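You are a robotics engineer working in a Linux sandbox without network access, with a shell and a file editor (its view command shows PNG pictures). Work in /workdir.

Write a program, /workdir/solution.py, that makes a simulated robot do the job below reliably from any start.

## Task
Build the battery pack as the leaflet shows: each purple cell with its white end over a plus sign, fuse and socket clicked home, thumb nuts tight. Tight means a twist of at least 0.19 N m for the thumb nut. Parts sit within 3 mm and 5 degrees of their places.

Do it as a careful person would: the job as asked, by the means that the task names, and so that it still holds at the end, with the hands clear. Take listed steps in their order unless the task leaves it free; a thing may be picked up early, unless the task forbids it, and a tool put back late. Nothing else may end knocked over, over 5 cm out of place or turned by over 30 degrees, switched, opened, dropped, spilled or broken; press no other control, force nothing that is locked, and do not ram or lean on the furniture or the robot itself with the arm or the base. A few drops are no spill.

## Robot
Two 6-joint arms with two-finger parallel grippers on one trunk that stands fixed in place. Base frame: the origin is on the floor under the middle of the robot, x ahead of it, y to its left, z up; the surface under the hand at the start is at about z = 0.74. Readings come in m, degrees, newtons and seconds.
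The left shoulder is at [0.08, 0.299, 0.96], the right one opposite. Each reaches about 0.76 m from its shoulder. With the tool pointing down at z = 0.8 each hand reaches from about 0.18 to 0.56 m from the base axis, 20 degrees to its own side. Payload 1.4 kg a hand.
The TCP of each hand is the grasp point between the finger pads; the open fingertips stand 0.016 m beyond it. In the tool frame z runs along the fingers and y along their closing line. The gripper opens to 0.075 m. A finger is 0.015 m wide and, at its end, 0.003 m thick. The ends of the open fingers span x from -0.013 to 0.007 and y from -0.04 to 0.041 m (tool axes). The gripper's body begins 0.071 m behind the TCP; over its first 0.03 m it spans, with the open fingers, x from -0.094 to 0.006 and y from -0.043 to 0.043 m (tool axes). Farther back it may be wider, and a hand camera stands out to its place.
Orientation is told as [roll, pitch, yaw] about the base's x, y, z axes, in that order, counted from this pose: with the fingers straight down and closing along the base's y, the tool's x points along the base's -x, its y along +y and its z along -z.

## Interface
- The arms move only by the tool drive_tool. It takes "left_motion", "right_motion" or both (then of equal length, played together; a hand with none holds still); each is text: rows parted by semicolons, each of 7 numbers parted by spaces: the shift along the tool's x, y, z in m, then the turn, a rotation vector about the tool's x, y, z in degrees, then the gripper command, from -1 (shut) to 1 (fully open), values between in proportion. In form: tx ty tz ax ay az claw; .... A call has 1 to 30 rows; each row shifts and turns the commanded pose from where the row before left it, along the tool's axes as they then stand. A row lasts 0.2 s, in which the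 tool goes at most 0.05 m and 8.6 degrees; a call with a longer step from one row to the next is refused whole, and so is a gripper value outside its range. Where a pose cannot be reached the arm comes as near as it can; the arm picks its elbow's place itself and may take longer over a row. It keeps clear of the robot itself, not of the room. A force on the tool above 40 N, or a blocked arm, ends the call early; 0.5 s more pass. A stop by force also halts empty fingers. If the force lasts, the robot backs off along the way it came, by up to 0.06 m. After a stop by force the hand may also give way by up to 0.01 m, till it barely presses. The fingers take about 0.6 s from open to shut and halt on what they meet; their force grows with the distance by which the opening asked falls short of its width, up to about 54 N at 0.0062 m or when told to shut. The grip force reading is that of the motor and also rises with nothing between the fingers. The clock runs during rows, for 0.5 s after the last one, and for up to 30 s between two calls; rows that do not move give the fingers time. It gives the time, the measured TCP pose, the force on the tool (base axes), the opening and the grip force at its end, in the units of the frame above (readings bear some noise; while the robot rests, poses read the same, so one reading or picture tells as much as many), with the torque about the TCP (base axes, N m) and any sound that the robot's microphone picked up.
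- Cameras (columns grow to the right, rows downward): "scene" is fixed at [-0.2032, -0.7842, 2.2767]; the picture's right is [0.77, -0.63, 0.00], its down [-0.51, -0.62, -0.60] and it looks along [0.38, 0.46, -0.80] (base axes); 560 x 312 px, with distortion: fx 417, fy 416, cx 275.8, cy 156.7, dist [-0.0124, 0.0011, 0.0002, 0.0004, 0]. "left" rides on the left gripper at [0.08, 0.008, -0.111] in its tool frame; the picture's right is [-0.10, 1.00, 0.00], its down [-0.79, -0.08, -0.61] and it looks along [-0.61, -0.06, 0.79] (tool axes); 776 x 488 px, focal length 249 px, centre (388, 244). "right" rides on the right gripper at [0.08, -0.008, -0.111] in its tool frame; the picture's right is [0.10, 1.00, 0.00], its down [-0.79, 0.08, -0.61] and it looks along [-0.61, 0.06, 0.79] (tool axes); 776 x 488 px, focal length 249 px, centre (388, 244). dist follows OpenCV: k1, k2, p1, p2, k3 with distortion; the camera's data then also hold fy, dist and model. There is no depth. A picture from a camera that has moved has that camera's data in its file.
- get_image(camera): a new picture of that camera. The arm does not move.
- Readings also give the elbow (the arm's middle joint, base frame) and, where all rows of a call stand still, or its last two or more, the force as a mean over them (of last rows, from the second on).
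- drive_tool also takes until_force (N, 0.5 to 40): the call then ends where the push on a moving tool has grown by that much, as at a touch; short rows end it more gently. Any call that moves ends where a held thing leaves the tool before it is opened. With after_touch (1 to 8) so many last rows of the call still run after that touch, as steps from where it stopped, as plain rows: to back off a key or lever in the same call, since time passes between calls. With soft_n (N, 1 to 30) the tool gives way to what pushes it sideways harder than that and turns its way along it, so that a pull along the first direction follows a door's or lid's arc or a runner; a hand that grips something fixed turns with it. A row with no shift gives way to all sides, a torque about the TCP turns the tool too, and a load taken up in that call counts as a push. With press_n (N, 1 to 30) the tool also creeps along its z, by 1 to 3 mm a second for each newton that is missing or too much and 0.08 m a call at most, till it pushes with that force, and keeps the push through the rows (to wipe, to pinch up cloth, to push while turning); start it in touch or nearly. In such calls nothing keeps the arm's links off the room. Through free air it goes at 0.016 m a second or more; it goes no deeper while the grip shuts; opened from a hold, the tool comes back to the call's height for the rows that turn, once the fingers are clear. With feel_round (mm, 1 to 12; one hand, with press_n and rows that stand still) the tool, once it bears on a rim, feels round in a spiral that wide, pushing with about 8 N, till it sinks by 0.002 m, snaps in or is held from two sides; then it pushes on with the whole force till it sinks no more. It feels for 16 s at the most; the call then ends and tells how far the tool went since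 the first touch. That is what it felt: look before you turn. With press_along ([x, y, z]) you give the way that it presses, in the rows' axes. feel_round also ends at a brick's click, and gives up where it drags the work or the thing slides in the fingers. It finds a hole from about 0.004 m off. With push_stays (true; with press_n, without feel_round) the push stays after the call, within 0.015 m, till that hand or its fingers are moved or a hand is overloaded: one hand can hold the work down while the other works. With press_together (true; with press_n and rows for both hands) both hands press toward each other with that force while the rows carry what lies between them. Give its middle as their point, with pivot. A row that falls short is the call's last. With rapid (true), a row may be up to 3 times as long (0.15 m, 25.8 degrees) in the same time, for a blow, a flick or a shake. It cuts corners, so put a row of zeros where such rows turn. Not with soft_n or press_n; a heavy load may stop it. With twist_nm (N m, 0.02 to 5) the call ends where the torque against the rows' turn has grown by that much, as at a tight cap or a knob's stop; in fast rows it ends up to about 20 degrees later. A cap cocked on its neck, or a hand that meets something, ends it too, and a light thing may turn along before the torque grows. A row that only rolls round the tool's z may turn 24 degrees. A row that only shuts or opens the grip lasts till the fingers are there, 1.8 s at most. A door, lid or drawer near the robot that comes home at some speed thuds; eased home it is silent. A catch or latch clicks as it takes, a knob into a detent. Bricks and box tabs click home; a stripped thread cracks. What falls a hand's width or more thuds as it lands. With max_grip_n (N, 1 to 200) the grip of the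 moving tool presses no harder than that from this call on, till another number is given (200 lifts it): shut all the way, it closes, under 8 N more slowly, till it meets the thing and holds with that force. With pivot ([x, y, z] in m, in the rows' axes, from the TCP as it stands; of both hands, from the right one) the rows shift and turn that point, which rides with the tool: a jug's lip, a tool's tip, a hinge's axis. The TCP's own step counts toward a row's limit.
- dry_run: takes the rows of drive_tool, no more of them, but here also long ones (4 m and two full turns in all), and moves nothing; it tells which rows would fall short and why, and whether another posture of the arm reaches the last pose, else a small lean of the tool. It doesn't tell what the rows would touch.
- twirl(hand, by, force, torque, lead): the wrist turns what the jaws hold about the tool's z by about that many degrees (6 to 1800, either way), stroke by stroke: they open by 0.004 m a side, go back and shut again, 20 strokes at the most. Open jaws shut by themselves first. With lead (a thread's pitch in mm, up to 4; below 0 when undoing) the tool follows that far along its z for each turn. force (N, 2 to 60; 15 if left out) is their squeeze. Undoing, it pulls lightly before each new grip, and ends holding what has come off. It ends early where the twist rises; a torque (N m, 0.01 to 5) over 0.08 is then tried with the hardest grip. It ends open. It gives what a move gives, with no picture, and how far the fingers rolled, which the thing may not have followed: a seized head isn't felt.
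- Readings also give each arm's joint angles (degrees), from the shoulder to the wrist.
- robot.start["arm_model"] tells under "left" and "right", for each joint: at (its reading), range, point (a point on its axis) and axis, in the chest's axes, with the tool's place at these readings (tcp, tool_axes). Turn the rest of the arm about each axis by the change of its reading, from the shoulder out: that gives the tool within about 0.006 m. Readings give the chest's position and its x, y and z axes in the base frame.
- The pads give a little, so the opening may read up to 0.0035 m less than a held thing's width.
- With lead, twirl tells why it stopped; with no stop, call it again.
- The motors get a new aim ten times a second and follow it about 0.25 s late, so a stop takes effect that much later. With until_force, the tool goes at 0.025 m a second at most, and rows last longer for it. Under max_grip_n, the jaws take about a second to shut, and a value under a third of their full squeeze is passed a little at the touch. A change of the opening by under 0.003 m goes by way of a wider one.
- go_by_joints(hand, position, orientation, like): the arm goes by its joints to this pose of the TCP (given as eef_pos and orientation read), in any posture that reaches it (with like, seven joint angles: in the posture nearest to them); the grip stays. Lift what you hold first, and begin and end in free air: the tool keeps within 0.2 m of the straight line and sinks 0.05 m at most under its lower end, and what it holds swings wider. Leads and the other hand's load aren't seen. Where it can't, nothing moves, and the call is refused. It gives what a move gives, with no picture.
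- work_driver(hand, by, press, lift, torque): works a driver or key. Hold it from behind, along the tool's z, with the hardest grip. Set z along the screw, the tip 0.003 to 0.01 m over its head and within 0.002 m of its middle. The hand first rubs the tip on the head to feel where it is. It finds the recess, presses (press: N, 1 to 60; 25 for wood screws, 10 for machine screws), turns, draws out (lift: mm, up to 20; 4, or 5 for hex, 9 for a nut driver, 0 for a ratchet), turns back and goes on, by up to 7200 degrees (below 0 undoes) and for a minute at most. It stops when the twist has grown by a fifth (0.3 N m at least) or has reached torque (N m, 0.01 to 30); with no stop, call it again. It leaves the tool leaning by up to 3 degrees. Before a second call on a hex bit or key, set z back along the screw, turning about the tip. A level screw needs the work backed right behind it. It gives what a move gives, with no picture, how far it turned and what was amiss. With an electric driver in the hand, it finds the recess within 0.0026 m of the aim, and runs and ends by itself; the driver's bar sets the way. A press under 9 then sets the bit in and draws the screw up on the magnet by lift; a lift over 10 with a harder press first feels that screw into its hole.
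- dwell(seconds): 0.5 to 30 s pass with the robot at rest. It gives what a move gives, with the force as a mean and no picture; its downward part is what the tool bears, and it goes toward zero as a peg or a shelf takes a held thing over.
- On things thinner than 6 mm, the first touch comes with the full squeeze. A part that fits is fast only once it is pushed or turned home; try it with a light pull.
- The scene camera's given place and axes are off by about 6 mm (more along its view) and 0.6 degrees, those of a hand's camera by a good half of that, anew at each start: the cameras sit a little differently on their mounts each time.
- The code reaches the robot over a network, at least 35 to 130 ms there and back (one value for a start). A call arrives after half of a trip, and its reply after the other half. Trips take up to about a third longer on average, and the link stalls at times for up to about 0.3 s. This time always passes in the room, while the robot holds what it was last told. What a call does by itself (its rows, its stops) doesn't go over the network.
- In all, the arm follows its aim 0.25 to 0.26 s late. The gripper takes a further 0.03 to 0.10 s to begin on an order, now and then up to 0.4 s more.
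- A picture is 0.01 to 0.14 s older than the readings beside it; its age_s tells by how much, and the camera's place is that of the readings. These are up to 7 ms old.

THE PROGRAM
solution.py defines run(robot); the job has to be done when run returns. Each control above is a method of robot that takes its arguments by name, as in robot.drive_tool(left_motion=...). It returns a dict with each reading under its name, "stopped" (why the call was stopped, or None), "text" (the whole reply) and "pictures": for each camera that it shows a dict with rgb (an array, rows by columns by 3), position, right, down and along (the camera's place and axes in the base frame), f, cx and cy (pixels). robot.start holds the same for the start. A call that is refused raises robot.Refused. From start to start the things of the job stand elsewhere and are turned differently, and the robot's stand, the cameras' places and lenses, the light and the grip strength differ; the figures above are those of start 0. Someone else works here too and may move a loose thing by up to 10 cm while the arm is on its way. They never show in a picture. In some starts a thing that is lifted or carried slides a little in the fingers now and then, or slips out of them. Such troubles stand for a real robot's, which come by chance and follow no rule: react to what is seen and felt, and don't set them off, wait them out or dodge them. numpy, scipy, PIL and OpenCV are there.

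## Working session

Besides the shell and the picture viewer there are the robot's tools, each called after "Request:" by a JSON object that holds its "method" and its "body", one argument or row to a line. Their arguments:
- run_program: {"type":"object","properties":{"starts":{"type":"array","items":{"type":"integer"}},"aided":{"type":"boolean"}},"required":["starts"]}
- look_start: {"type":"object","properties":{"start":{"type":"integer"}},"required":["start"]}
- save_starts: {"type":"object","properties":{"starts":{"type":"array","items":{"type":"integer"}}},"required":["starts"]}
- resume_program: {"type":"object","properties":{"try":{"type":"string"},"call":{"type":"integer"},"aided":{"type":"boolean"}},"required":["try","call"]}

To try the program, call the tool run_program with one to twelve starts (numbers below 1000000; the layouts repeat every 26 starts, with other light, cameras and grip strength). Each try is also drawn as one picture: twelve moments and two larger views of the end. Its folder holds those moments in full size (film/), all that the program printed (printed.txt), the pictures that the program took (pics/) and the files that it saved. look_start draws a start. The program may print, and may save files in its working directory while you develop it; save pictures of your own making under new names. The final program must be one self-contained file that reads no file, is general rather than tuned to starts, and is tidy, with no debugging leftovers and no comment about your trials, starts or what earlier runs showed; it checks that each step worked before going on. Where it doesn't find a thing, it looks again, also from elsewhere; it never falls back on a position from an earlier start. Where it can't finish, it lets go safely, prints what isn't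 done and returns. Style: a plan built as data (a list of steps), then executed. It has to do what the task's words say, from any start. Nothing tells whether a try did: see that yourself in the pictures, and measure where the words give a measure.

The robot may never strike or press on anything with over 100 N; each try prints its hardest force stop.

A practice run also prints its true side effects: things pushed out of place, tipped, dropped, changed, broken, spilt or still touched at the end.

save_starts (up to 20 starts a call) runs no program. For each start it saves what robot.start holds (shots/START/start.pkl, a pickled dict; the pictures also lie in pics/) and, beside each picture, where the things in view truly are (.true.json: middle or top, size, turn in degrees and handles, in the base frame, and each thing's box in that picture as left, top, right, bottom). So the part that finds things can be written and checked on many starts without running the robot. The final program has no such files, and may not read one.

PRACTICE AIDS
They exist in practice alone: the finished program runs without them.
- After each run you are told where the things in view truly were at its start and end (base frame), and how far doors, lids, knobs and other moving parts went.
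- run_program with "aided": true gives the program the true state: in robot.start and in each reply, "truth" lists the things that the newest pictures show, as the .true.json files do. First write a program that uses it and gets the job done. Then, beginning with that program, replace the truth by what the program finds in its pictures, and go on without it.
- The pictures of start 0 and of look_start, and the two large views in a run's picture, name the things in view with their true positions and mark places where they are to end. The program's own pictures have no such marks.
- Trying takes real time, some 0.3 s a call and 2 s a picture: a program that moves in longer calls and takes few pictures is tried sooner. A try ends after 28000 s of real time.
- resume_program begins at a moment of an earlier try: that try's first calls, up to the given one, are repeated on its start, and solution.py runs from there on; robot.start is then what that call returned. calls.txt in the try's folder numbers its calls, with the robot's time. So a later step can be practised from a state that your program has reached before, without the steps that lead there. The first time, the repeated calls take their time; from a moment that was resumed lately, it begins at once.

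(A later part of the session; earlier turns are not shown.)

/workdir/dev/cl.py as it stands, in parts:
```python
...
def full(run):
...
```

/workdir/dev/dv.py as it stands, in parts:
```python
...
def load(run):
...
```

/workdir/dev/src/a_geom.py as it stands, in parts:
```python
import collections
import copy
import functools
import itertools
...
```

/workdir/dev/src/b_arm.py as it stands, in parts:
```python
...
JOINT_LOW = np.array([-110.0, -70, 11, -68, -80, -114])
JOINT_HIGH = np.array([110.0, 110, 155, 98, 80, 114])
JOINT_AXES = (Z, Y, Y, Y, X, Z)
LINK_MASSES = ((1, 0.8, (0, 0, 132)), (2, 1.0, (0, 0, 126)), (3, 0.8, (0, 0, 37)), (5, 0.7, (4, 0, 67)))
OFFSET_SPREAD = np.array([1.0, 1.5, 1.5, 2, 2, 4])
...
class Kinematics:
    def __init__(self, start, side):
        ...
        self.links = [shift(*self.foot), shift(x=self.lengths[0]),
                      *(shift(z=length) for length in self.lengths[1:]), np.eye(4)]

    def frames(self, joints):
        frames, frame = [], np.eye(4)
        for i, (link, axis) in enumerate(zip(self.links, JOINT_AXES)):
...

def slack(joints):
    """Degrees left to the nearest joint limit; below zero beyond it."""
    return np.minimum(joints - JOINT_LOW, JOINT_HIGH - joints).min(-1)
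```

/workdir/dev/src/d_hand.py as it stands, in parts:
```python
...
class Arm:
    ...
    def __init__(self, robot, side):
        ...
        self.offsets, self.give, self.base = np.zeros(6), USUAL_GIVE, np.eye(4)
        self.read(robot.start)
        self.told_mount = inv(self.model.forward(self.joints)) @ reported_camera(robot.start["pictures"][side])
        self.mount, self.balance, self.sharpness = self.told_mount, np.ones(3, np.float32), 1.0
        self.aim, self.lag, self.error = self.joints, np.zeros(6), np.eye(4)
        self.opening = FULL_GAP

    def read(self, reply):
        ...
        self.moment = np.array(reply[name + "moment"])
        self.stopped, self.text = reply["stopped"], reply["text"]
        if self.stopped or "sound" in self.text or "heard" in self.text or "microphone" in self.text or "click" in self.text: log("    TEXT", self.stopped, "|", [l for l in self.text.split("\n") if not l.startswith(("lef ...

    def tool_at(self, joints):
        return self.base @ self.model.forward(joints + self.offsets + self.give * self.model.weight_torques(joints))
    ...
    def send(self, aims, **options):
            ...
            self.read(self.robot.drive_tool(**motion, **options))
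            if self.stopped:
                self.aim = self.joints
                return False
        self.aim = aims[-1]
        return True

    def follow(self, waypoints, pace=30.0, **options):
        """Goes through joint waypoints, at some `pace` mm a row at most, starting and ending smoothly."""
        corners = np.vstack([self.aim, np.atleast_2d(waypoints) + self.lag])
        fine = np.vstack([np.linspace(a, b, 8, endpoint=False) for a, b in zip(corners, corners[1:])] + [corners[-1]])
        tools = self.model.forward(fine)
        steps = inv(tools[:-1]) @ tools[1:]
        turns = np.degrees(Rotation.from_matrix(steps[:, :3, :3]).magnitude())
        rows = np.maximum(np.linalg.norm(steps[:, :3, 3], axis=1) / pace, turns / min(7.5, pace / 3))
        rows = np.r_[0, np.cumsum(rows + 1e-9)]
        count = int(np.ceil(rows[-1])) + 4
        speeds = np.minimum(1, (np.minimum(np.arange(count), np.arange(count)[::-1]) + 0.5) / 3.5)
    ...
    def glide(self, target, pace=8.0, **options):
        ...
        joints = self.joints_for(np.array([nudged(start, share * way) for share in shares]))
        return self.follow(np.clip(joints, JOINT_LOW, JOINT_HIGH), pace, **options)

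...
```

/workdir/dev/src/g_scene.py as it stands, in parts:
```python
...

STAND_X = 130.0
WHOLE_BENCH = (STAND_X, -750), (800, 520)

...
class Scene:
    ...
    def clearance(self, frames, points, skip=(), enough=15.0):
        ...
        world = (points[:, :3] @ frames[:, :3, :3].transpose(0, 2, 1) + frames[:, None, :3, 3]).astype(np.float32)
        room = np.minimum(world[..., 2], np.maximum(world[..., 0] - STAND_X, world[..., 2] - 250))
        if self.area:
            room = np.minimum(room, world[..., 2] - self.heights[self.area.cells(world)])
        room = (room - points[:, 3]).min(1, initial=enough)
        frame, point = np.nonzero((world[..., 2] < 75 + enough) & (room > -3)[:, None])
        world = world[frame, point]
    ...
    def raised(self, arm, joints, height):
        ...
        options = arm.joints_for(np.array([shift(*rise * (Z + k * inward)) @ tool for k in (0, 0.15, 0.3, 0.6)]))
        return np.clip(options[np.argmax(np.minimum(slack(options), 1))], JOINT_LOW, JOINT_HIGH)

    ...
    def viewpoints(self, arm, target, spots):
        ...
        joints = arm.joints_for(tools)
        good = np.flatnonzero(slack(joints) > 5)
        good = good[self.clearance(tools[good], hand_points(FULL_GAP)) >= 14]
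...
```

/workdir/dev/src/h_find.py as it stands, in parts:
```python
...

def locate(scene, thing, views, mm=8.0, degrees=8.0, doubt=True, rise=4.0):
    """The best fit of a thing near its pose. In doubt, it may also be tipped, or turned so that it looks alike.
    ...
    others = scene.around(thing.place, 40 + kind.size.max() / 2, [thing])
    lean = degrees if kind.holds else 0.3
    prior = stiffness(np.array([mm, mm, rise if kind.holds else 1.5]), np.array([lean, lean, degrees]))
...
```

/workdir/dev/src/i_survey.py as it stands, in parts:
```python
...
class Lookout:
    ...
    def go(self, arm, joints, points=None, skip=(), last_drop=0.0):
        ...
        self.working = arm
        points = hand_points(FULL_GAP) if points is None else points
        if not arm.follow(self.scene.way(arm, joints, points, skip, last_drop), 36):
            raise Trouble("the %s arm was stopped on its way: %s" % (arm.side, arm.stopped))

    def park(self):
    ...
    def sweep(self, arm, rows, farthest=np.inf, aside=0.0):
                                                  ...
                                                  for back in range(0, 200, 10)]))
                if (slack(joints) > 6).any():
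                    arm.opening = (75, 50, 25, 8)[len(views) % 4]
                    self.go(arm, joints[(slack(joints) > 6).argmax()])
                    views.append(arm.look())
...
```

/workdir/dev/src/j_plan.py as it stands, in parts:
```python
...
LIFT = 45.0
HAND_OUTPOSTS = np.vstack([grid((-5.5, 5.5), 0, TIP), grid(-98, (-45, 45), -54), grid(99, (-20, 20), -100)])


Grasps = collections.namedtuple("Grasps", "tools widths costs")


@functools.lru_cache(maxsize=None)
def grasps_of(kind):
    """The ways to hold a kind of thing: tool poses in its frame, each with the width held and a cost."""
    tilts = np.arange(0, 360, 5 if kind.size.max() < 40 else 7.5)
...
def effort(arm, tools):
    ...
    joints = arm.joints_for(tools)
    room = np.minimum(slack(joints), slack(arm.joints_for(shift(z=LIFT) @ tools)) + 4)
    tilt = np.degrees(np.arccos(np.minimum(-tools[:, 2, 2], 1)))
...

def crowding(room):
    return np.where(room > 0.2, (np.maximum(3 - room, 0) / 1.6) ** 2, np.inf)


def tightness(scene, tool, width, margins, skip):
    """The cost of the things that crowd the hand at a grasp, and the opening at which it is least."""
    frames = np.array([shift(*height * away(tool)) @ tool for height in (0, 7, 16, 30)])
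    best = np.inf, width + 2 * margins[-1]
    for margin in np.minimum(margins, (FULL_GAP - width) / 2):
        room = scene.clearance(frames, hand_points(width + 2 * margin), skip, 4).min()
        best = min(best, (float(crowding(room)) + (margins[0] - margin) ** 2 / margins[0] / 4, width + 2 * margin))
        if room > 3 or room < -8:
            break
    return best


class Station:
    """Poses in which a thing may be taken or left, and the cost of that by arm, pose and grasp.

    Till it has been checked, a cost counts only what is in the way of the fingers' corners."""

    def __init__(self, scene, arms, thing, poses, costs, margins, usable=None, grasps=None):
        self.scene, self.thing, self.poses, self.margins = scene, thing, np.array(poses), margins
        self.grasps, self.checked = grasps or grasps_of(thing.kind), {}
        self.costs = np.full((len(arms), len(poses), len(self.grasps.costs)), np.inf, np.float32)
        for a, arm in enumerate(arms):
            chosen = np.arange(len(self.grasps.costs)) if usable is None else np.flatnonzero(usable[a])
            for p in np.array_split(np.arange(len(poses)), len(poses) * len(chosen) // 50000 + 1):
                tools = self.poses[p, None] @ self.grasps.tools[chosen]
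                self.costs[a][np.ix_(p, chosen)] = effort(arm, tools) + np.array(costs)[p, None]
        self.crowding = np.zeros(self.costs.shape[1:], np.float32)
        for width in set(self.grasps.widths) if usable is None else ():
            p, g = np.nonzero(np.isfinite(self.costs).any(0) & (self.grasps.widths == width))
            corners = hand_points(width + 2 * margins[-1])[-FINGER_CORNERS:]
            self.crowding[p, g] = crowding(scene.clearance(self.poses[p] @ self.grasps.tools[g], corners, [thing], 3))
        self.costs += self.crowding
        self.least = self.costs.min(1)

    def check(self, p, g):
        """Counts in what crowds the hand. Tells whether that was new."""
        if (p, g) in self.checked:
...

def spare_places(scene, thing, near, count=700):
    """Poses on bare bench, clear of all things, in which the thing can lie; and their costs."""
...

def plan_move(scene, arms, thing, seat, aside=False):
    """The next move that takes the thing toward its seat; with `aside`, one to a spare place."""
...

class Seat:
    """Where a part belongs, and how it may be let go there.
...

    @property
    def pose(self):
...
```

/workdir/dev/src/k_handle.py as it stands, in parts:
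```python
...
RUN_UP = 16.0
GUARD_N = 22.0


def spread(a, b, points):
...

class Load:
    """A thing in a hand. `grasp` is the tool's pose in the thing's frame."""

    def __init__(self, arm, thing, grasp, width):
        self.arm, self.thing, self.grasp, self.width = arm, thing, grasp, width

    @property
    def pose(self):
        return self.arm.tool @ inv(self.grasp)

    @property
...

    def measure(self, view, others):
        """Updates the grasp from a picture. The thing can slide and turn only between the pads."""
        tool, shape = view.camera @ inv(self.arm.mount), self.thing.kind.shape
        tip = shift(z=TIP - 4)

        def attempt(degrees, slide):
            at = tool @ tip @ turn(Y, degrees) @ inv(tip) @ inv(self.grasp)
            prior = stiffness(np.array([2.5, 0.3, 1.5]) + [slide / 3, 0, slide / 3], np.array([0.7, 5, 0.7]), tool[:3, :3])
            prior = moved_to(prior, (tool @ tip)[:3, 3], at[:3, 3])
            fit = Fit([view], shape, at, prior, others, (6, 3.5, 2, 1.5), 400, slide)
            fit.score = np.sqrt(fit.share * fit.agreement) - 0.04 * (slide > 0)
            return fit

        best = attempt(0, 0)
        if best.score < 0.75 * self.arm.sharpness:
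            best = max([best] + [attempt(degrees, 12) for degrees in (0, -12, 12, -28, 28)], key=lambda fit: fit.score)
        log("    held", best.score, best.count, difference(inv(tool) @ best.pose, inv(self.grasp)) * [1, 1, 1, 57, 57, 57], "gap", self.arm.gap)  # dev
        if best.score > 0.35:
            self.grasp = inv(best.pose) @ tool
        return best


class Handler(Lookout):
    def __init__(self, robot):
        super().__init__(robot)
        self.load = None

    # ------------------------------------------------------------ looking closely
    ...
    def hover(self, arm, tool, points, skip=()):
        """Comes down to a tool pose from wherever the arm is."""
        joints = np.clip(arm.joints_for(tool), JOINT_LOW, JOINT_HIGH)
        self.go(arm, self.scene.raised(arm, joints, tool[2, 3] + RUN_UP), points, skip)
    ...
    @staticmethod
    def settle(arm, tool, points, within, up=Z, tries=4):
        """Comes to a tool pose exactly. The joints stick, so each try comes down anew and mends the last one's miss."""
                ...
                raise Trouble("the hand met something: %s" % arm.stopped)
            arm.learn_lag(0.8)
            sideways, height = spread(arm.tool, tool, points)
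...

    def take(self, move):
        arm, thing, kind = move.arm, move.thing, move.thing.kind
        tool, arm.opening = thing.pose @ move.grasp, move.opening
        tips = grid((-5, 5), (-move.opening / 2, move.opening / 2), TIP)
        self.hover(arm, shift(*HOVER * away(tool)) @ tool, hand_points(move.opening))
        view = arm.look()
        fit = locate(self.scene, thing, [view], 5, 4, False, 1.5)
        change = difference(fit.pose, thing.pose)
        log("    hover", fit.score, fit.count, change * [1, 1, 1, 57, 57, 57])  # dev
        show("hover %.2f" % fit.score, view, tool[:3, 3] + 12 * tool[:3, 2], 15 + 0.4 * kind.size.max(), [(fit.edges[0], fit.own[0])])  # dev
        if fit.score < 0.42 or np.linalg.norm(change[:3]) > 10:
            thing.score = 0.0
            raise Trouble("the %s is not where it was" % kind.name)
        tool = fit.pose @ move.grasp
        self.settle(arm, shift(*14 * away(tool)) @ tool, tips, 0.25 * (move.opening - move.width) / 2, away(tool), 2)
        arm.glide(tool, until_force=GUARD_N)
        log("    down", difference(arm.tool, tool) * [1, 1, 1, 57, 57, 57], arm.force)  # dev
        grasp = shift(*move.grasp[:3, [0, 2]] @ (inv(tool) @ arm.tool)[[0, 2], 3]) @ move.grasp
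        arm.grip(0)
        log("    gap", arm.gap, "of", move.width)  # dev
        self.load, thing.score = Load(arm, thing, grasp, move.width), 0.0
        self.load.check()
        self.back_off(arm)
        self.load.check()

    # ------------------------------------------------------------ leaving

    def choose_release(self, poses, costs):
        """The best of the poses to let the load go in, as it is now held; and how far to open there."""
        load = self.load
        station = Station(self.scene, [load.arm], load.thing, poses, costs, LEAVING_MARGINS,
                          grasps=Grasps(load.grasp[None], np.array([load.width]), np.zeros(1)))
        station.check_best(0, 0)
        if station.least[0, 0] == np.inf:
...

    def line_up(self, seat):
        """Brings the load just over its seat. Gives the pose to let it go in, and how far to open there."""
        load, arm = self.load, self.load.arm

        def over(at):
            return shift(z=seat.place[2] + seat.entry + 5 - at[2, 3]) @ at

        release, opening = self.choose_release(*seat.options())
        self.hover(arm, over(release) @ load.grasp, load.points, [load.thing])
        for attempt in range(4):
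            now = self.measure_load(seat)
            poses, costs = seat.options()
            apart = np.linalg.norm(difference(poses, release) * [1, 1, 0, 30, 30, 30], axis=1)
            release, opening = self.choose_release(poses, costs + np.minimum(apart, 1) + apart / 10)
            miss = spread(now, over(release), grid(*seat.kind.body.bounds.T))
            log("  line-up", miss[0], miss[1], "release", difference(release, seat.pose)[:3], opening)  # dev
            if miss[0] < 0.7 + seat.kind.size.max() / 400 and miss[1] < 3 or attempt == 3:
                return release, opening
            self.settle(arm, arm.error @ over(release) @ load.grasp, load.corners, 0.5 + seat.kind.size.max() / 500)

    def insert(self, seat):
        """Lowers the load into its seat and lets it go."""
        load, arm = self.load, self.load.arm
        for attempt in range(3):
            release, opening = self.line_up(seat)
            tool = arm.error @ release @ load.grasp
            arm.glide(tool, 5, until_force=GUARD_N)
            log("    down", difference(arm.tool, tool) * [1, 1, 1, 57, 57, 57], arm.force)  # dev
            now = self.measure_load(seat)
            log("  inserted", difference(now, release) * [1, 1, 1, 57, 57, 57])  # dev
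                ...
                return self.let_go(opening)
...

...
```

```bash
cd /workdir/dev; python - <<'E'
import re
def sub(f,a,b,n=1):
    s=open('src/'+f).read();assert a in s,(f,a);open('src/'+f,'w').write(s.replace(a,b) if n==0 else s.replace(a,b,n))
sub('b_arm.py','''JOINT_HIGH = np.array([110.0, 110, 155, 98, 80, 114])
''','''JOINT_HIGH = np.array([110.0, 110, 155, 98, 80, 114])
INWARD_SWING = 68.0
''')
sub('b_arm.py','''                      *(shift(z=length) for length in self.lengths[1:]), np.eye(4)]
''','''                      *(shift(z=length) for length in self.lengths[1:]), np.eye(4)]
        self.low, self.high = JOINT_LOW.copy(), JOINT_HIGH.copy()
        (self.low if side == "left" else self.high)[0] = -np.sign(self.foot[1]) * INWARD_SWING
''')
sub('b_arm.py','''

def slack(joints):
    """Degrees left to the nearest joint limit; below zero beyond it."""
    return np.minimum(joints - JOINT_LOW, JOINT_HIGH - joints).min(-1)
''','''
    def slack(self, joints):
        """Degrees left to the nearest joint limit; below zero beyond it."""
        return np.minimum(joints - self.low, self.high - joints).min(-1)

    def clip(self, joints):
        return np.clip(joints, self.low, self.high)
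''')
sub('d_hand.py','np.clip(joints, JOINT_LOW, JOINT_HIGH)','self.model.clip(joints)')
sub('g_scene.py','np.clip(options[np.argmax(np.minimum(slack(options), 1))], JOINT_LOW, JOINT_HIGH)','arm.model.clip(options[np.argmax(np.minimum(arm.model.slack(options), 1))])')
sub('g_scene.py','good = np.flatnonzero(slack(joints)','good = np.flatnonzero(arm.model.slack(joints)')
sub('g_scene.py','''STAND_X = 130.0
WHOLE_BENCH = (STAND_X, -750), (800, 520)''','''# The hands keep ahead of the robot's stand, which has this front and top, and of its trunk.
STAND_X, STAND_Z, TRUNK_X = 168.0, 133.0, 100.0
WHOLE_BENCH = (130, -750), (800, 520)''')
sub('g_scene.py','''        room = np.minimum(world[..., 2], np.maximum(world[..., 0] - STAND_X, world[..., 2] - 250))
''','''        ahead, high = world[..., 0], world[..., 2]
        room = np.minimum(high, np.maximum(ahead - STAND_X, np.minimum(high - STAND_Z, ahead - TRUNK_X)))
''')
sub('g_scene.py','room = np.minimum(room, world[..., 2] - self.heights','room = np.minimum(room, high - self.heights')
sub('g_scene.py','np.nonzero((world[..., 2] < 75','np.nonzero((high < 75')
sub('i_survey.py','''                if (slack(joints) > 6).any():
''','''                easy = arm.model.slack(joints) > 6
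                if easy.any():
''')
sub('i_survey.py','joints[(slack(joints) > 6).argmax()]','joints[easy.argmax()]')
sub('j_plan.py','np.minimum(slack(joints), slack(arm','np.minimum(arm.model.slack(joints), arm.model.slack(arm')
sub('d_hand.py','''        self.stopped, self.text = reply["stopped"], reply["text"]
        if self.stopped or "sound" in self.text or "heard" in self.text or "microphone" in self.text or "click" in self.text: log("    TEXT", self.stopped, "|", [l for l in self.text.split("\\n") if not l.startswith(("left_", "right_", "chest", "clock"))])  # dev
''','''        self.stopped = reply["stopped"] or ("out of reach" if "out of reach" in reply["text"] else None)
        self.clicks += "click" in reply["text"]
        extra = [l for l in reply["text"].split("\\n") if not l.startswith(("left_", "right_", "chest", "clock", "left joints allow", "right joints allow"))]  # dev
        if self.stopped or extra: log("    TEXT", self.stopped, "|", extra)  # dev
''')
sub('d_hand.py','''        self.read(robot.start)
''','''        self.clicks = 0
        self.read(robot.start)
''')
sub('d_hand.py','''            if self.stopped:
                self.aim = self.joints
                return False
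        self.aim = aims[-1]
        return True
''','''            if self.stopped:
                self.aim, self.astray = self.joints, True
                return False
        self.aim = aims[-1]
        return True

    def get_bearings(self):
        """Rows are steps from the last aim. After a stop, this sets that aim anew; the hand must be in free air."""
        tool = self.model.forward(self.joints)
        angles = Rotation.from_matrix((tool @ POINTING_DOWN)[:3, :3]).as_euler("xyz", degrees=True)
        aim = self.joints
        with contextlib.suppress(self.robot.Refused):
            self.read(self.robot.go_by_joints(hand=self.side, orientation=angles.tolist(),
                                              position=((tool[:3, 3] + BENCH_Z * Z) / 1000).tolist()))
            self.aim, self.astray = aim, False
''')
sub('d_hand.py','''        self.opening = FULL_GAP
''','''        self.opening, self.astray = FULL_GAP, False
''')
sub('a_geom.py','import copy\n','import contextlib\nimport copy\n')
sub('i_survey.py','''        points = hand_points(FULL_GAP) if points is None else points
''','''        points = hand_points(FULL_GAP) if points is None else points
        if arm.astray:
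            arm.get_bearings()
''')
E
python - <<'E'
s=open('/workdir/dev/src/j_plan.py').read()
a=s.index('def crowding(room)');b=s.index('def spare_places');c=s.index('def plan_move');d=s.index('class Seat:')
mid='''def crowding(room):
    return np.where(room > 0.2, (np.maximum(3 - room, 0) / 1.6) ** 2, np.inf)


class Station:
    """Poses in which a thing may be taken or left, and the cost of that by arm, pose and grasp.

    Till it has been checked, a cost counts only what is in the way of the fingers' corners.
    The things in `skip` aren't in the way, and all others are `leeway` mm farther off than they seem."""

    def __init__(self, scene, arms, grasps, poses, costs, margins, skip=(), usable=None, leeway=0.0):
        self.scene, self.grasps, self.poses, self.margins = scene, grasps, np.array(poses), margins
        self.skip, self.leeway, self.checked = skip, leeway, {}
        self.costs = np.full((len(arms), len(poses), len(grasps.costs)), np.inf, np.float32)
        for a, arm in enumerate(arms):
            chosen = np.arange(len(grasps.costs)) if usable is None else np.flatnonzero(usable[a])
            for p in np.array_split(np.arange(len(poses)), len(poses) * len(chosen) // 50000 + 1):
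                tools = self.poses[p, None] @ grasps.tools[chosen]
                self.costs[a][np.ix_(p, chosen)] = effort(arm, tools) + np.array(costs)[p, None]
        self.crowding = np.zeros(self.costs.shape[1:], np.float32)
        for width in set(grasps.widths) if usable is None else ():
            p, g = np.nonzero(np.isfinite(self.costs).any(0) & (grasps.widths == width))
            corners = hand_points(width + 2 * margins[-1])[-FINGER_CORNERS:]
            room = scene.clearance(self.poses[p] @ grasps.tools[g], corners, skip, 3)
            self.crowding[p, g] = crowding(room + leeway)
        self.costs += self.crowding
        self.least = self.costs.min(1)

    def tightness(self, tool, width):
        """The cost of the things that crowd the hand at a grasp, and the opening at which it is least."""
        frames = np.array([shift(*height * away(tool)) @ tool for height in (0, 7, 16, 30)])
        widest, best = self.margins[0], (np.inf, width + 2 * self.margins[-1])
        for margin in np.minimum(self.margins, (FULL_GAP - width) / 2):
            room = self.scene.clearance(frames, hand_points(width + 2 * margin), self.skip, 4).min() + self.leeway
            best = min(best, (float(crowding(room)) + (widest - margin) ** 2 / widest / 4, width + 2 * margin))
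            if room > 3 or room < -8:
                break
        return best

    def check(self, p, g):
        """Counts in what crowds the hand. Tells whether that was new."""
        if (p, g) in self.checked:
            return False
        cost, self.checked[p, g] = self.tightness(self.poses[p] @ self.grasps.tools[g], self.grasps.widths[g])
        self.costs[:, p, g] += max(cost - self.crowding[p, g], 0) if cost < np.inf else cost
        self.least[:, g] = self.costs[:, :, g].min(1)
        return True

    def check_best(self, a, g):
        """Checks poses till the best one for that arm and grasp is known. Tells whether anything was new."""
        fresh = False
        while np.isfinite(self.least[a, g]) and self.check(self.costs[a, :, g].argmin(), g):
            fresh = True
        return fresh


def cheapest(costs):
    return np.unravel_index(costs.argmin(), costs.shape)


def best_grasp(*stations):
    """The least cost of a grasp that suits all the stations, with its arm and number."""
    while True:
        costs = sum(station.least for station in stations) + stations[0].grasps.costs
        a, g = cheapest(costs)
        if costs[a, g] == np.inf or not any(station.check_best(a, g) for station in stations):
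            return costs[a, g], a, g


class Source(Station):
    """The ways to take a thing. Fingers that close on it askew turn it on the bench, or tip a standing plate."""

    def __init__(self, scene, arms, thing):
        kind, self.thing = thing.kind, thing
        sunk = max(scene.ground(thing.place) - apply(thing.pose, kind.body.corners)[:, 2].min(), 0)
        thing.pose = shift(z=min(sunk, 3)) @ thing.pose
        hemmed_in = any(other.kind in (CASE, TRAY) and other.distance([thing.place * [1, 1, 0] + 3 * Z])[0] < 2
                        for other in scene.things)
        if kind in PLATES and thing.pose[2, 2] > 0.9:
            angles = np.arange(-28, 29, 7)
            skewed = thing.pose @ shift(z=12) @ turn(Y, angles) @ shift(z=-12)
        else:
            angles = np.zeros(1) if kind is NUT or hemmed_in or kind.size.max() > 100 else np.arange(-24, 25, 12)
            skewed = shift(*thing.place) @ turn(Z, angles) @ shift(*-thing.place) @ thing.pose
        spins = np.array([UPRIGHT]) if kind.spin is None else kind.twins
        self.skews = np.repeat(angles, len(spins))
        super().__init__(scene, arms, grasps_of(kind), (skewed[:, None] @ spins).reshape(-1, 4, 4),
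                         (self.skews / 10) ** 2 + np.abs(self.skews) / 10, TAKING_MARGINS, [thing], leeway=0.0)

    def check(self, p, g):
        self.skip = () if self.skews[p] else [self.thing]
        return super().check(p, g)


class Move:
    """An arm takes a thing and leaves it: in its seat or, if that can't be done with one grasp, at a spare place."""

    def __init__(self, arms, source, a, g, spare=None):
        p = source.costs[a, :, g].argmin()
        self.arm, self.thing, self.spare = arms[a], source.thing, spare
        self.grasp, self.width, self.opening = source.grasps.tools[g], source.grasps.widths[g], source.checked[p, g]
        self.turned, self.askew = inv(self.thing.pose) @ source.poses[p], source.skews[p] != 0
        log("  move", self.thing.kind.name, self.thing.place.round(), self.arm.side, "w", self.width, "open", self.opening, "skew", source.skews[p], "cost", source.least[a, g], "joints", self.arm.joints_for(source.poses[p] @ self.grasp).round(), "direct" if spare is None else spare[:3, 3].round())  # dev


'''
plan='''def plan_move(scene, arms, things, seat=None):
    """The next move that takes one of the things toward the seat; without a seat, one out of the way."""
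    kind, grasps = things[0].kind, grasps_of(things[0].kind)
    sources, direct, last = [], (np.inf,), 0.0
    if seat:
        target = Station(scene, arms, grasps, *seat.options(), LEAVING_MARGINS, things)
        last = best_grasp(target)[0]
        if last == np.inf:
            raise Trouble("no hand can leave the %s in its place" % kind.name)
    for thing in things:
        sources.append(Source(scene, arms, thing))
        if seat:
            direct = min(direct, (*best_grasp(sources[-1], target), sources[-1]), key=lambda option: option[0])
        if direct[0] < last + 1.5:
            break
    first, source = min(((best_grasp(source)[0], source) for source in sources), key=lambda option: option[0])
    log("  plan first", first, "last", last, "direct", direct[0])  # dev
    if first == np.inf:
        raise Crowded("no hand can take the %s" % kind.name)
    if direct[0] > first + last + REGRASP_COST:
        thing = source.thing
        usable = source.least + grasps.costs < first + 6
        if seat:
            usable |= target.least + grasps.costs < last + 6
        poses, costs = spare_places(scene, thing, (thing.place + seat.place) / 2 if seat else thing.place)
        spare = Station(scene, arms, grasps, poses, costs, TAKING_MARGINS, [thing], usable)
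        some = np.flatnonzero(usable.any(0))
        tipped = np.linalg.norm(poses[:, 2, :3] - (seat.pose if seat else kind.rests[0])[2, :3], axis=1)
        while len(poses):
            there = spare.costs[..., some] + (source.least + grasps.costs)[:, None, some]
            onward = spare.costs[..., some] + ((target.least if seat else 0 * usable) + grasps.costs)[:, None, some]
            costs = there.min((0, 2)) + np.minimum(onward.min((0, 2)), 40 + 20 * tipped) + REGRASP_COST
            p = costs.argmin()
            if costs[p] >= direct[0]:
                break
            (a1, g1), (a2, g2) = ((a, some[g]) for a, g in (cheapest(there[:, p]), cheapest(onward[:, p])))
            goes_on = seat and np.isfinite(onward[a2, p].min())
            if not (source.check_best(a1, g1) or spare.check(p, g1)
                    or goes_on and (target.check_best(a2, g2) or spare.check(p, g2))):
                log("  relay", costs[p], "then", arms[a2].side, spare.costs[a2, p, g2])  # dev
                return Move(arms, source, a1, g1, poses[p])
    if direct[0] == np.inf:
        raise Trouble("no grasp takes the %s to its place" % kind.name)
    return Move(arms, direct[3], *direct[1:3])


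'''
s=s[:a]+mid+s[b:c]+plan+s[d:]
s=s.replace("HAND_OUTPOSTS = ","PLATES = (BLUE_PLATE, RED_PLATE)\nHAND_OUTPOSTS = ",1).replace('''Grasps = collections.namedtuple("Grasps", "tools widths costs")
''','''Grasps = collections.namedtuple("Grasps", "tools widths costs")


class Crowded(Trouble):
    """A thing can't be taken where it lies."""
''').replace("\n\n\nGrasps = ","\nGrasps = ").replace(", TAKING_MARGINS, [thing], leeway=0.0)",", TAKING_MARGINS, [thing])")
open('/workdir/dev/src/j_plan.py','w').write(s)
E
cat > p1.py <<'E'
from wrap import *
from j_plan import *
def L(*a): print(' '.join('%.1f'%x if isinstance(x,(float,np.floating)) else str(x) for x in a),end=' |')
a_geom.HOOKS['log']=L
only=os.environ.get('ONLY','')
for run in sys.argv[1:]:
    w=load_state(states(run)[0]);sc=w.scene;done=[];print(run,w.housing.place)
    for seat in SEATS:
        seat.housing=w.housing;C=sorted([t for t in sc.things if t.kind is seat.kind and t not in done],key=lambda t:np.linalg.norm(t.place-seat.place))
        if not C: print(seat.name,'MISSING');continue
        th=C[0];t0=time.time()
        if any(o in seat.name for o in only.split(',')):
          print(seat.name,end='')
          try:
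            for k in range(3):
                m=plan_move(sc,w.arms,C[:4],seat);th=m.thing;C=[th]
                if m.spare is None: break
                th.pose=squared_up(th.kind,m.spare)
          except Trouble as e: print('!!!!',th.place.round(),e,end='')
          print('  t',round(time.time()-t0))
        th.pose=seat.pose;done.append(th)
E
python - <<'E'
s=open('/workdir/dev/wrap.py').read()
s=s.replace("u.robot=robot;return u.load()","""u.robot=robot;w=u.load()
    import b_arm
    for a in w.arms:
        m=a.model;m.low,m.high=b_arm.JOINT_LOW.copy(),b_arm.JOINT_HIGH.copy();(m.low if a.side=='left' else m.high)[0]=-a.sign*b_arm.INWARD_SWING
        for k,v in dict(astray=False,clicks=0).items(): a.__dict__.setdefault(k,v)
    return w""")
open('/workdir/dev/wrap.py','w').write(s)
E
export OMP_NUM_THREADS=1 OPENBLAS_NUM_THREADS=1; ls ../runs/*/ck_86* ../runs/*/ck_8[0-9]_* | sort -u; ONLY=plate python p1.py 018_start1 017_start0 017_start2 017_start4
```

```text
../runs/016_start0/ck_86_survey.pkl
../runs/016_start1/ck_86_survey.pkl
../runs/016_start3/ck_86_survey.pkl
../runs/017_start0/ck_86_survey.pkl
../runs/017_start4/ck_86_survey.pkl
../runs/017_start7/ck_86_survey.pkl
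../runs/018_start1/ck_86_blueplate.pkl
../runs/018_start7/ck_86_blueplate.pkl
018_start1 [569.8 -41.4   2. ]
blue plate  plan first 4.2 last 3.3 direct 9.3 |  move blue plate [657. 240.  21.] left w 5.2 open 19.2 skew 14 cost 4.5 joints [-17.  72.  26.  67. -37. -92.] direct |  t 1
red plate  plan first 1.3 last 1.3 direct 2.9 |  move red plate [615. 254.  21.] left w 5.2 open 19.2 skew 7 cost 1.5 joints [ -9.  67.  32.  72. -21. -84.] direct |  t 0
017_start0 [579.7  17.3   2. ]
blue plate  plan first 6.8 last 3.7 direct 11.3 |  move blue plate [663. 309.  21.] left w 5.2 open 19.2 skew 21 cost 7.4 joints [ -9.  70.  32.  61. -38. -98.] direct |  t 1
red plate  plan first 1.9 last 1.2 direct 3.2 |  move red plate [619. 312.  21.] left w 5.2 open 19.2 skew 7 cost 1.9 joints [ -1.  70.  26.  77. -21. -89.] direct |  t 0
cell 4 MISSING
cell 5 MISSINGTraceback (most recent call last):
  File "/workdir/dev/p1.py", line 7, in <module>
    w=load_state(states(run)[0]);sc=w.scene;done=[];print(run,w.housing.place)
                 ~~~~~~~~~~~^^^
IndexError: list index out of range
```

```bash
cd /workdir/dev; python - <<'E'
s=open('/workdir/dev/src/j_plan.py').read()
d=s.index('class Seat:')
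s=s[:d]+'''class Seat:
    """Where a part belongs, and how it gets there.

    entry: the height over the seat from which it can touch the housing. drops: where it may be let go,
    as (y, z) from the seat. leans: the angles by which its far side may then be up, about the pivot.
    way: the stops on the way in, as (x, y, z, degrees about x) from the seat; some lie a little beyond
    a wall, which then guides the part. snaps: it has to be pushed till it clicks."""

    def __init__(self, name, kind, place, yaw=0.0, entry=15.0, drops=((0, 0),), leans=(0,), pivot=(0, 0, 0),
                 way=(), snaps=False):
        self.name, self.kind, self.local = name, kind, shift(*place) @ turn(Z, yaw)
        self.entry, self.drops, self.leans, self.pivot = entry, drops, leans, np.array(pivot, float)
        self.way, self.snaps = way or ((0, 0, entry + 5, 0),), snaps
        self.housing = None

    @property
    def pose(self):
        return self.housing.pose @ self.local

    @property
    def place(self):
        return self.pose[:3, 3]

    def options(self):
        """The poses in which the part may be let go, and their costs."""
        poses, costs = [], []
        for (aside, drop), lean in itertools.product(self.drops, self.leans):
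            leaning = shift(*self.pivot) @ turn(Y, -lean) @ shift(*-self.pivot)
            poses.append(self.housing.pose @ shift(0, aside, drop) @ self.local @ leaning @ self.kind.twins)
            costs += [abs(aside) / 4 + drop / 5 + (lean / 6) ** 2] * len(self.kind.twins)
        return np.concatenate(poses), costs

    def stops(self, release):
        """The part's poses on its way in, for one pose to let it go in."""
        axes, above = self.housing.pose[:3, :3], release[2, 3] - self.place[2]
        return [nudged(release, np.r_[axes @ (x, y, max(z - above, 0)), axes[:, 0] * np.radians(pitch)])
                for x, y, z, pitch in self.way]


def plate_seat(kind, side, leans, pivot):
    """A plate goes in with one end first, is drawn to the end wall, and then to its side wall."""
    way = ((-4 * side, -5, 45, -3), (-4 * side, -5, 30.5, -3), (-4 * side, 3, 30.5, -3),
           (-4 * side, 2, 16, 0), (2.5 * side, 1.5, 16, 0), (1.5 * side, 1, 0, 0))
    return Seat(kind.name, kind, (36.6 * side, 40.45, 23.6), 0, 27, grid(0, (0, 2, 4, 7)), leans, pivot, way)


CELL_DROPS = np.vstack([grid(0, (2, 4, 6, 8, 10)), grid((-2, 2), (5, 8)), grid((-4, 4), 8.5)])
SEATS = [
    plate_seat(BLUE_PLATE, 1, (0, 3, 6, 9, 12), (-2.6, 0, -16)),
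    plate_seat(RED_PLATE, -1, (0, 2.5, 5), (-2.6, 0, 6)),
    *(Seat("cell %d" % (i + 1), CELL, (0, CELL_YS[i], 16.8), 90 - 90 * PLUS_SIDES[i], 32, CELL_DROPS)
      for i in (0, 7, 1, 6, 2, 5, 3, 4)),
    Seat("bar", BAR, (0, 42.2, 33.4), 0, 15, grid(0, (0, 2, 4)), (0, 3, 6, 9), (0, 0, -6.9)),
    Seat("fuse", FUSE, (-22.2, -74.6, 24), 0, 12, grid(0, (0, 2, 4, 6)), (0, 3, 6), (0, 0, -10), snaps=True),
    Seat("socket", SOCKET, (-30.8, -103.75, 23.5), 0, 22, grid(0, (0, 3, 6)), (0, 3), snaps=True),
    Seat("board", BOARD, (18, -94.45, 29.5), 0, 12, grid(0, (0, 2))),
    Seat("lid", LID, (0, 0, 47.9), 0, 16, grid(0, (0, 2)), (0, 3, 6, 9), (-27, 0, -6.5)),
    *(Seat("nut %d" % (i + 1), NUT, (*stud, 52.4), 0, 13, grid(0, 11)) for i, stud in enumerate(STUDS[[0, 3, 1, 2]]))]
'''
open('/workdir/dev/src/j_plan.py','w').write(s)

s=open('/workdir/dev/src/k_handle.py').read()
def cut(a,b,new):
    global s
    i=s.index(a);j=s.index(b,i) if b else len(s);s=s[:i]+new+s[j:]
cut('    def __init__(self, arm, thing, grasp, width):','    @property','''    def __init__(self, arm, thing, grasp, width):
        self.arm, self.thing, self.grasp, self.width = arm, thing, grasp, width
        self.doubt = moved_to(stiffness(np.array([2, 2, 0.7]), 1.5), thing.place, arm.tool[:3, 3])
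        axes = np.kron(np.eye(2), arm.tool[:3, :3])
        self.doubt = axes.T @ self.doubt @ axes

''')
cut('        self.doubt = moved_to','    @property','''        self.known = stiffness(np.array([2, 2, 0.7]), 1.5, arm.tool[:3, :3].T)

''')
cut('    def measure(self, view','class Handler','''    def measure(self, view, others):
        """Updates the grasp from a picture. The thing can slide and turn only between the pads.

        One picture tells little of depth, so a slip is believed only if it fits much better."""
        tool, shape = view.camera @ inv(self.arm.mount), self.thing.kind.shape
        tip, axes = shift(z=TIP - 4), np.kron(np.eye(2), tool[:3, :3])
        pads = stiffness(np.array([6, 0.3, 4]), np.array([0.7, 8, 0.7]))

        def attempt(known, degrees=0, slide=0):
            at = tool @ tip @ turn(Y, degrees) @ inv(tip) @ inv(self.grasp)
            prior = moved_to(axes @ (pads + known) @ axes.T, (tool @ tip)[:3, 3], at[:3, 3])
            fit = Fit([view], shape, at, prior, others, (6, 3.5, 2, 1.5), 400, slide)
            fit.score = quality(fit)
            return fit

        best, slipped = attempt(self.known), [attempt(0)]
        if best.score < 0.75 * self.arm.sharpness:
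            slipped += [attempt(0, degrees, 12) for degrees in (0, -12, 12, -28, 28)]
        slipped = max(slipped, key=lambda fit: fit.score)
        log("    held", best.score, slipped.score, best.count, *[difference(inv(tool) @ f.pose, inv(self.grasp)) * [1, 1, 1, 57, 57, 57] for f in (best, slipped)], "gap", self.arm.gap)  # dev
        best = slipped if slipped.score > best.score + 0.09 else best
        if best.score > 0.3:
            self.grasp, self.known = inv(best.pose) @ tool, stiffness(0.35, 0.5)
        return best


''')
s=s.replace('joints = np.clip(arm.joints_for(tool), JOINT_LOW, JOINT_HIGH)','joints = arm.model.clip(arm.joints_for(tool))')
s=s.replace('up=Z, tries=4','up=Z, tries=2').replace('arm.learn_lag(0.8)','arm.learn_lag(0.7)')
cut('    def take(self, move):','    # ------------------------------------------------------------ leaving','''    def take(self, move):
        arm, thing, kind = move.arm, move.thing, move.thing.kind
        tool, arm.opening = thing.pose @ move.turned @ move.grasp, move.opening
        tips = grid((-5, 5), (-move.opening / 2, move.opening / 2), TIP)
        self.hover(arm, shift(*HOVER * away(tool)) @ tool, hand_points(move.opening))
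        view = arm.look()
        fit = locate(self.scene, thing, [view], 5, 4, False, 1.2, 0.4)
        change = difference(fit.pose, thing.pose)
        log("    hover", fit.score, fit.count, change * [1, 1, 1, 57, 57, 57])  # dev
        show("hover %.2f" % fit.score, view, tool[:3, 3] + 12 * tool[:3, 2], 15 + 0.4 * kind.size.max(), [(fit.edges[0], fit.own[0])])  # dev
        if fit.score < 0.42 or np.linalg.norm(change[:3]) > 10:
            thing.score = 0.0
            raise Trouble("the %s is not where it was" % kind.name)
        tool = same_way_round(kind, fit.pose, thing.pose) @ move.turned @ move.grasp
        self.settle(arm, shift(*14 * away(tool)) @ tool, tips, 0.25 * (move.opening - move.width) / 2, away(tool))
        arm.glide(tool, until_force=GUARD_N)
        miss, thing.score = (inv(tool) @ arm.tool)[:3, 3], 0.0
        log("    down", difference(arm.tool, tool) * [1, 1, 1, 57, 57, 57], arm.force)  # dev
        if arm.tool[2, 3] - tool[2, 3] > 4:
            self.back_off(arm)
            raise Trouble("the fingers don't get round the %s" % kind.name)
        self.load = Load(arm, thing, shift(*move.grasp[:3, [0, 2]] @ miss[[0, 2]]) @ move.grasp, move.width)
        if move.askew and kind in PLATES:
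            arm.grip(0, max_grip_n=PINCH_N)
            log("    pinch", arm.gap)  # dev
            arm.glide(shift(z=14) @ tool, 5, until_force=GUARD_N)
            log("    pinch", arm.gap, arm.force)  # dev
        arm.grip(0, max_grip_n=200)
        log("    gap", arm.gap, "of", move.width)  # dev
        self.back_off(arm)
        self.load.check()

''')
s=s.replace('GUARD_N = 22.0\n','GUARD_N = 22.0\nPINCH_N = 14.0\n').replace('''class Load:''','''def same_way_round(kind, at, like):
    """The pose, with a round thing turned about its axis to be most like the other pose."""
    if kind.spin is None:
        return at
    options = at @ turn(kind.spin, np.arange(0, 360, 0.5))
    return options[(options * like)[:, :3, :3].sum((1, 2)).argmax()]


class Load:''')
s=s.replace('''        station = Station(self.scene, [load.arm], load.thing, poses, costs, LEAVING_MARGINS,
                          grasps=Grasps(load.grasp[None], np.array([load.width]), np.zeros(1)))
''','''        held = Grasps(load.grasp[None], np.array([load.width]), np.zeros(1))
        station = Station(self.scene, [load.arm], held, poses, costs, LEAVING_MARGINS, [load.thing], leeway=0.7)
''')
cut('    def line_up(self, seat):','    def check_seat','''    def line_up(self, seat):
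        """Brings the load just over its seat. Gives the pose to let it go in, and how far to open there."""
        load, arm = self.load, self.load.arm
        within = 1.0 + seat.kind.size.max() / 400
        release, opening = self.choose_release(*seat.options())
        self.hover(arm, seat.stops(release)[0] @ load.grasp, load.points, [load.thing])
        for attempt in range(4):
            now = self.measure_load(seat)
            poses, costs = seat.options()
            apart = np.linalg.norm(difference(poses, release) * [1, 1, 0, 30, 30, 30], axis=1)
            release, opening = self.choose_release(poses, costs + np.minimum(apart, 1) + apart / 10)
            first = seat.stops(release)[0]
            miss = spread(now, first, grid(*seat.kind.body.bounds.T))
            log("  line-up", miss[0], miss[1], "release", difference(release, seat.pose) * [1, 1, 1, 57, 57, 57], opening)  # dev
            if miss[0] < within * (1 + attempt / 4) and miss[1] < 3 or attempt == 3:
                return release, opening
            self.settle(arm, arm.error @ first @ load.grasp, load.corners, within)

    def wiggle(self, reach, degrees, depth=4.0):
        """Bears down lightly on what the load has met, and moves it round in widening loops."""
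        load, arm = self.load, self.load.arm
        tool, middle = arm.tool_at(arm.aim - arm.lag), load.pose[:3, 3]
        tool[2, 3] = arm.tool[2, 3] - depth
        k = np.arange(56)
        size = np.minimum(1, np.minimum((k + 4) / 40, (55 - k) / 6))
        tools = [shift(*middle + reach * s * np.array([np.cos(a), np.sin(a), 0])) @ turn(Z, degrees * s * np.sin(0.43 * a))
                 @ shift(*-middle) @ tool for s, a in zip(size, k * np.pi / 4)]
        arm.glide(tool)
        arm.send(arm.model.clip(arm.joints_for(np.array(tools))) + arm.lag)
        log("    wiggle", arm.tool[2, 3] - tool[2, 3] - depth, arm.force)  # dev

    def lower(self, at):
        """Lowers the load toward a pose, but stops once it is held up. Gives by how much the hand stays above."""
        arm = self.load.arm
        tool = arm.error @ at @ self.load.grasp
        drop = arm.tool_at(arm.aim - arm.lag)[2, 3] - tool[2, 3]
        for rest in np.linspace(drop, 0, int(max(drop, 0) / 11) + 2)[1:]:
            free = arm.glide(shift(z=rest) @ tool, 5, until_force=GUARD_N)
            log("    down", rest, difference(arm.tool, shift(z=rest) @ tool) * [1, 1, 1, 57, 57, 57], arm.force)  # dev
            if not free or arm.tool[2, 3] > tool[2, 3] + rest + 4:
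                break
        return arm.tool[2, 3] - tool[2, 3]

    def work_in(self, seat, release):
        """Takes the lined-up load down to the pose for letting go. Tells whether it got there."""
        corners = grid(*seat.kind.body.bounds.T)
        for stop in seat.stops(release)[1:-1]:
            if self.lower(stop) > 4:
                break
        last = seat.stops(release)[-1] if len(seat.way) > 1 else release
        for reach in (0, 3.5, 5.5):
            if reach:
                self.wiggle(reach, min(reach * 60 / seat.kind.size.max(), 4))
            if self.lower(last) < 4:
                now = self.measure_load(seat)
                log("  inserted", difference(now, release) * [1, 1, 1, 57, 57, 57])  # dev
                if spread(now, release, corners)[1] < 4:
                    return True
        return False

    def insert(self, seat):
        """Lowers the load into its seat. Gives how far to open there."""
        for attempt in range(3):
            release, opening = self.line_up(seat)
            if self.work_in(seat, release):
                return opening
            self.load.arm.glide(self.load.arm.error @ seat.stops(release)[0] @ self.load.grasp)
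        raise Trouble("the %s does not go in" % seat.name)

''')
open('/workdir/dev/src/k_handle.py','w').write(s)
s=open('/workdir/dev/src/h_find.py').read()
s=s.replace('doubt=True, rise=4.0):','doubt=True, rise=4.0, lean=None):').replace('lean = degrees if kind.holds else 0.3','lean = lean or (degrees if kind.holds else 0.3)')
open('/workdir/dev/src/h_find.py','w').write(s)
E
cat > x2.py <<'E'
from s2 import *
def tr(robot,name):
    return [(t['centre'],t.get('yaw'),t.get('tilt')) for t in (robot.truth or []) if name in t['name']]
def run(robot):
    w=begin(robot,Handler);R=w.arms[0].robot
    try:
      for seat in SEATS[11:15]:
        seat.housing=w.housing
        if seat.name in w.done: continue
        checkpoint(w,seat.name)
        th=min([t for t in w.scene.things if t.kind is seat.kind and t not in w.done.values()],key=lambda t:np.linalg.norm(t.place-seat.place))
        for k in range(5):
            try:
                if th.score<.75 or th.kind in(SOCKET,FUSE,BOARD): w.inspect(th)
                m=plan_move(w.scene,w.arms,[th],seat);w.take(m);arm=m.arm
                if m.spare is not None: w.set_down(m.spare);th.score=.8;continue
                checkpoint(w,'held'+seat.name)
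                try: op=w.insert(seat)
                except Trouble as e: log('TROUBLE',e);op=m.width+6
                if seat.snaps:
                    T=arm.tool_at(arm.aim-arm.lag);c=arm.clicks
                    for d in range(3,30,3):
                        ok=arm.glide(shift(z=-d)@T,2,until_force=30);log('push',d,difference(arm.tool,T)[:3],arm.force,tr(R,seat.name))
                        if not ok or arm.force[2]>30 or arm.clicks>c: break
                    w.measure_load(seat);arm.glide(shift(z=1)@arm.tool)
                w.let_go(op);w.check_seat(m.arm,seat,th);log('truth',tr(R,seat.name));break
            except Trouble as e:
                log('TROUBLE',e)
                if w.load: raise
        w.done[seat.name]=th
    except Exception: log(traceback.format_exc());print(traceback.format_exc()[-300:])
    checkpoint(w,'end')
E
printf "import sys; sys.path.insert(0,'/workdir/dev')\nfrom x2 import run\n" > ../solution.py; python rs.py 018_start7 blueplate; python -c "import x2"
```

```text
86_blueplate 
```

Request:
{"method": "resume_program", "body": {
  "try": "018_start7",
  "call": 86,
  "aided": true
}}

```text
start 7: the program crashed; ended at 135 s after 0 calls; force stops 0; side effects: none; picture: runs/022_start7/film.png
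truly, at the start (base frame, m): battery cell middle [0.408, 0.227, 0.753], turned 89.0 degrees; battery cell middle [0.382, 0.186, 0.753], turned -92.0 degrees; battery cell middle [0.38, 0.144, 0.753], turned -92.0 degrees; battery cell middle [0.379, 0.102, 0.753], turned -92.0 degrees; battery cell middle [0.214, 0.241, 0.749], turned -167.0 degrees; battery cell middle [0.302, 0.188, 0.753], turned -92.0 degrees; battery cell middle [0.3, 0.146, 0.753], turned -92.0 degrees; battery cell middle [0.299, 0.104, 0.753], turned -92.0 degrees; contact plate middle [0.493, 0.174, 0.761], turned -100.0 degrees; contact plate middle [0.537, 0.167, 0.761], turned -100.0 degrees; control board middle [0.575, -0.526, 0.75], turned 125.0 degrees; hold-down bar middle [0.274, -0.416, 0.747], turned 81.0 degrees; pack lid middle [0.332, -0.112, 0.759], turned -90.0 degrees; fuse middle [0.475, -0.486, 0.75], turned 95.0 degrees; output socket middle [0.61, -0.609, 0.756], turned -57.0 degrees; thumb nut middle [0.44, -0.316, 0.748], turned 19.0 degrees
truly, at the end (base frame, m): battery cell middle [0.408, 0.227, 0.753], turned 89.0 degrees; battery cell middle [0.382, 0.186, 0.753], turned -92.0 degrees; battery cell middle [0.38, 0.144, 0.753], turned -92.0 degrees; battery cell middle [0.379, 0.102, 0.753], turned -92.0 degrees; battery cell middle [0.214, 0.241, 0.749], turned -167.0 degrees; battery cell middle [0.302, 0.188, 0.753], turned -92.0 degrees; battery cell middle [0.3, 0.146, 0.753], turned -92.0 degrees; battery cell middle [0.299, 0.104, 0.753], turned -92.0 degrees; contact plate middle [0.493, 0.174, 0.761], turned -100.0 degrees; contact plate middle [0.537, 0.167, 0.761], turned -100.0 degrees; control board middle [0.575, -0.526, 0.75], turned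 125.0 degrees; hold-down bar middle [0.274, -0.416, 0.747], turned 81.0 degrees; pack lid middle [0.332, -0.112, 0.759], turned -90.0 degrees; fuse middle [0.475, -0.486, 0.75], turned 95.0 degrees; output socket middle [0.61, -0.609, 0.756], turned -57.0 degrees; thumb nut middle [0.44, -0.316, 0.748], turned 19.0 degrees
Traceback (most recent call last):
  File "/workdir/dev/x2.py", line 5, in run
    w=begin(robot,Handler);R=w.arms[0].robot
  File "/workdir/dev/s2.py", line 8, in begin
    R=json.load(open('/workdir/dev/resume.json'));c=[f for f in R if abs(R[f]-robot.start['clock'])<.06];path=c[-1];n=int(path.split('ck_')[1].split('_')[0])
                                                                                                              ~^^^^
IndexError: list index out of range
```

```bash
cd /workdir/dev; cat resume.json; sed -i 's/c=\[f for f in R if abs(R\[f\]-robot.start\[.clock.\])<.06\];path=c\[-1\]/path=min(list(R)[::-1],key=lambda f:round(abs(R[f]-robot.start["clock"]),1))/' s2.py; grep -n "path=min" s2.py | cut -c1-150; tail -3 ../runs/022_start7/calls.txt
```

```text
{"/workdir/runs/018_start7/ck_86_blueplate.pkl": 135.6}8:        R=json.load(open('/workdir/dev/resume.json'));path=min(list(R)[::-1],key=lambda f:round(abs(R[f]-robot.start["clock"]),1));n=int(path.split(
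84 132.9 s get_image
85 135.3 s drive_tool
86 135.3 s get_image
```

Request:
{"method": "resume_program", "body": {
  "try": "018_start7",
  "call": 86,
  "aided": true
}}

```text
start 7: the program ran to its end; ended at 659 s after 255 calls; force stops 0; side effects: none; picture: runs/023_start7/film.png
truly, at the start (base frame, m): battery cell middle [0.408, 0.227, 0.753], turned 89.0 degrees; battery cell middle [0.382, 0.186, 0.753], turned -92.0 degrees; battery cell middle [0.38, 0.144, 0.753], turned -92.0 degrees; battery cell middle [0.379, 0.102, 0.753], turned -92.0 degrees; battery cell middle [0.214, 0.241, 0.749], turned -167.0 degrees; battery cell middle [0.302, 0.188, 0.753], turned -92.0 degrees; battery cell middle [0.3, 0.146, 0.753], turned -92.0 degrees; battery cell middle [0.299, 0.104, 0.753], turned -92.0 degrees; contact plate middle [0.493, 0.174, 0.761], turned -100.0 degrees; contact plate middle [0.537, 0.167, 0.761], turned -100.0 degrees; control board middle [0.575, -0.526, 0.75], turned 125.0 degrees; hold-down bar middle [0.274, -0.416, 0.747], turned 81.0 degrees; pack lid middle [0.332, -0.112, 0.759], turned -90.0 degrees; fuse middle [0.475, -0.486, 0.75], turned 95.0 degrees; output socket middle [0.61, -0.609, 0.756], turned -57.0 degrees; thumb nut middle [0.44, -0.316, 0.748], turned 19.0 degrees
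truly, at the end (base frame, m): battery cell middle [0.408, 0.227, 0.753], turned 89.0 degrees; battery cell middle [0.382, 0.186, 0.753], turned -92.0 degrees; battery cell middle [0.38, 0.144, 0.753], turned -92.0 degrees; battery cell middle [0.379, 0.102, 0.753], turned -92.0 degrees; battery cell middle [0.214, 0.241, 0.749], turned -167.0 degrees; battery cell middle [0.302, 0.188, 0.753], turned -92.0 degrees; battery cell middle [0.3, 0.146, 0.753], turned -92.0 degrees; battery cell middle [0.299, 0.104, 0.753], turned -92.0 degrees; contact plate middle [0.493, 0.174, 0.761], turned -100.0 degrees; contact plate middle [0.537, 0.167, 0.761], turned -100.0 degrees; control board middle [0.594, -0.532, 0.75], turned 122.0 degrees; hold-down bar middle [0.274, -0.416, 0.747], turned 81.0 degrees; pack lid middle [0.468, -0.133, 0.791], turned -90.0 degrees; fuse middle [0.446, -0.207, 0.767], turned 90.0 degrees; output socket middle [0.557, -0.395, 0.748], turned 55.0 degrees; thumb nut middle [0.44, -0.316, 0.748], turned 19.0 degrees
```

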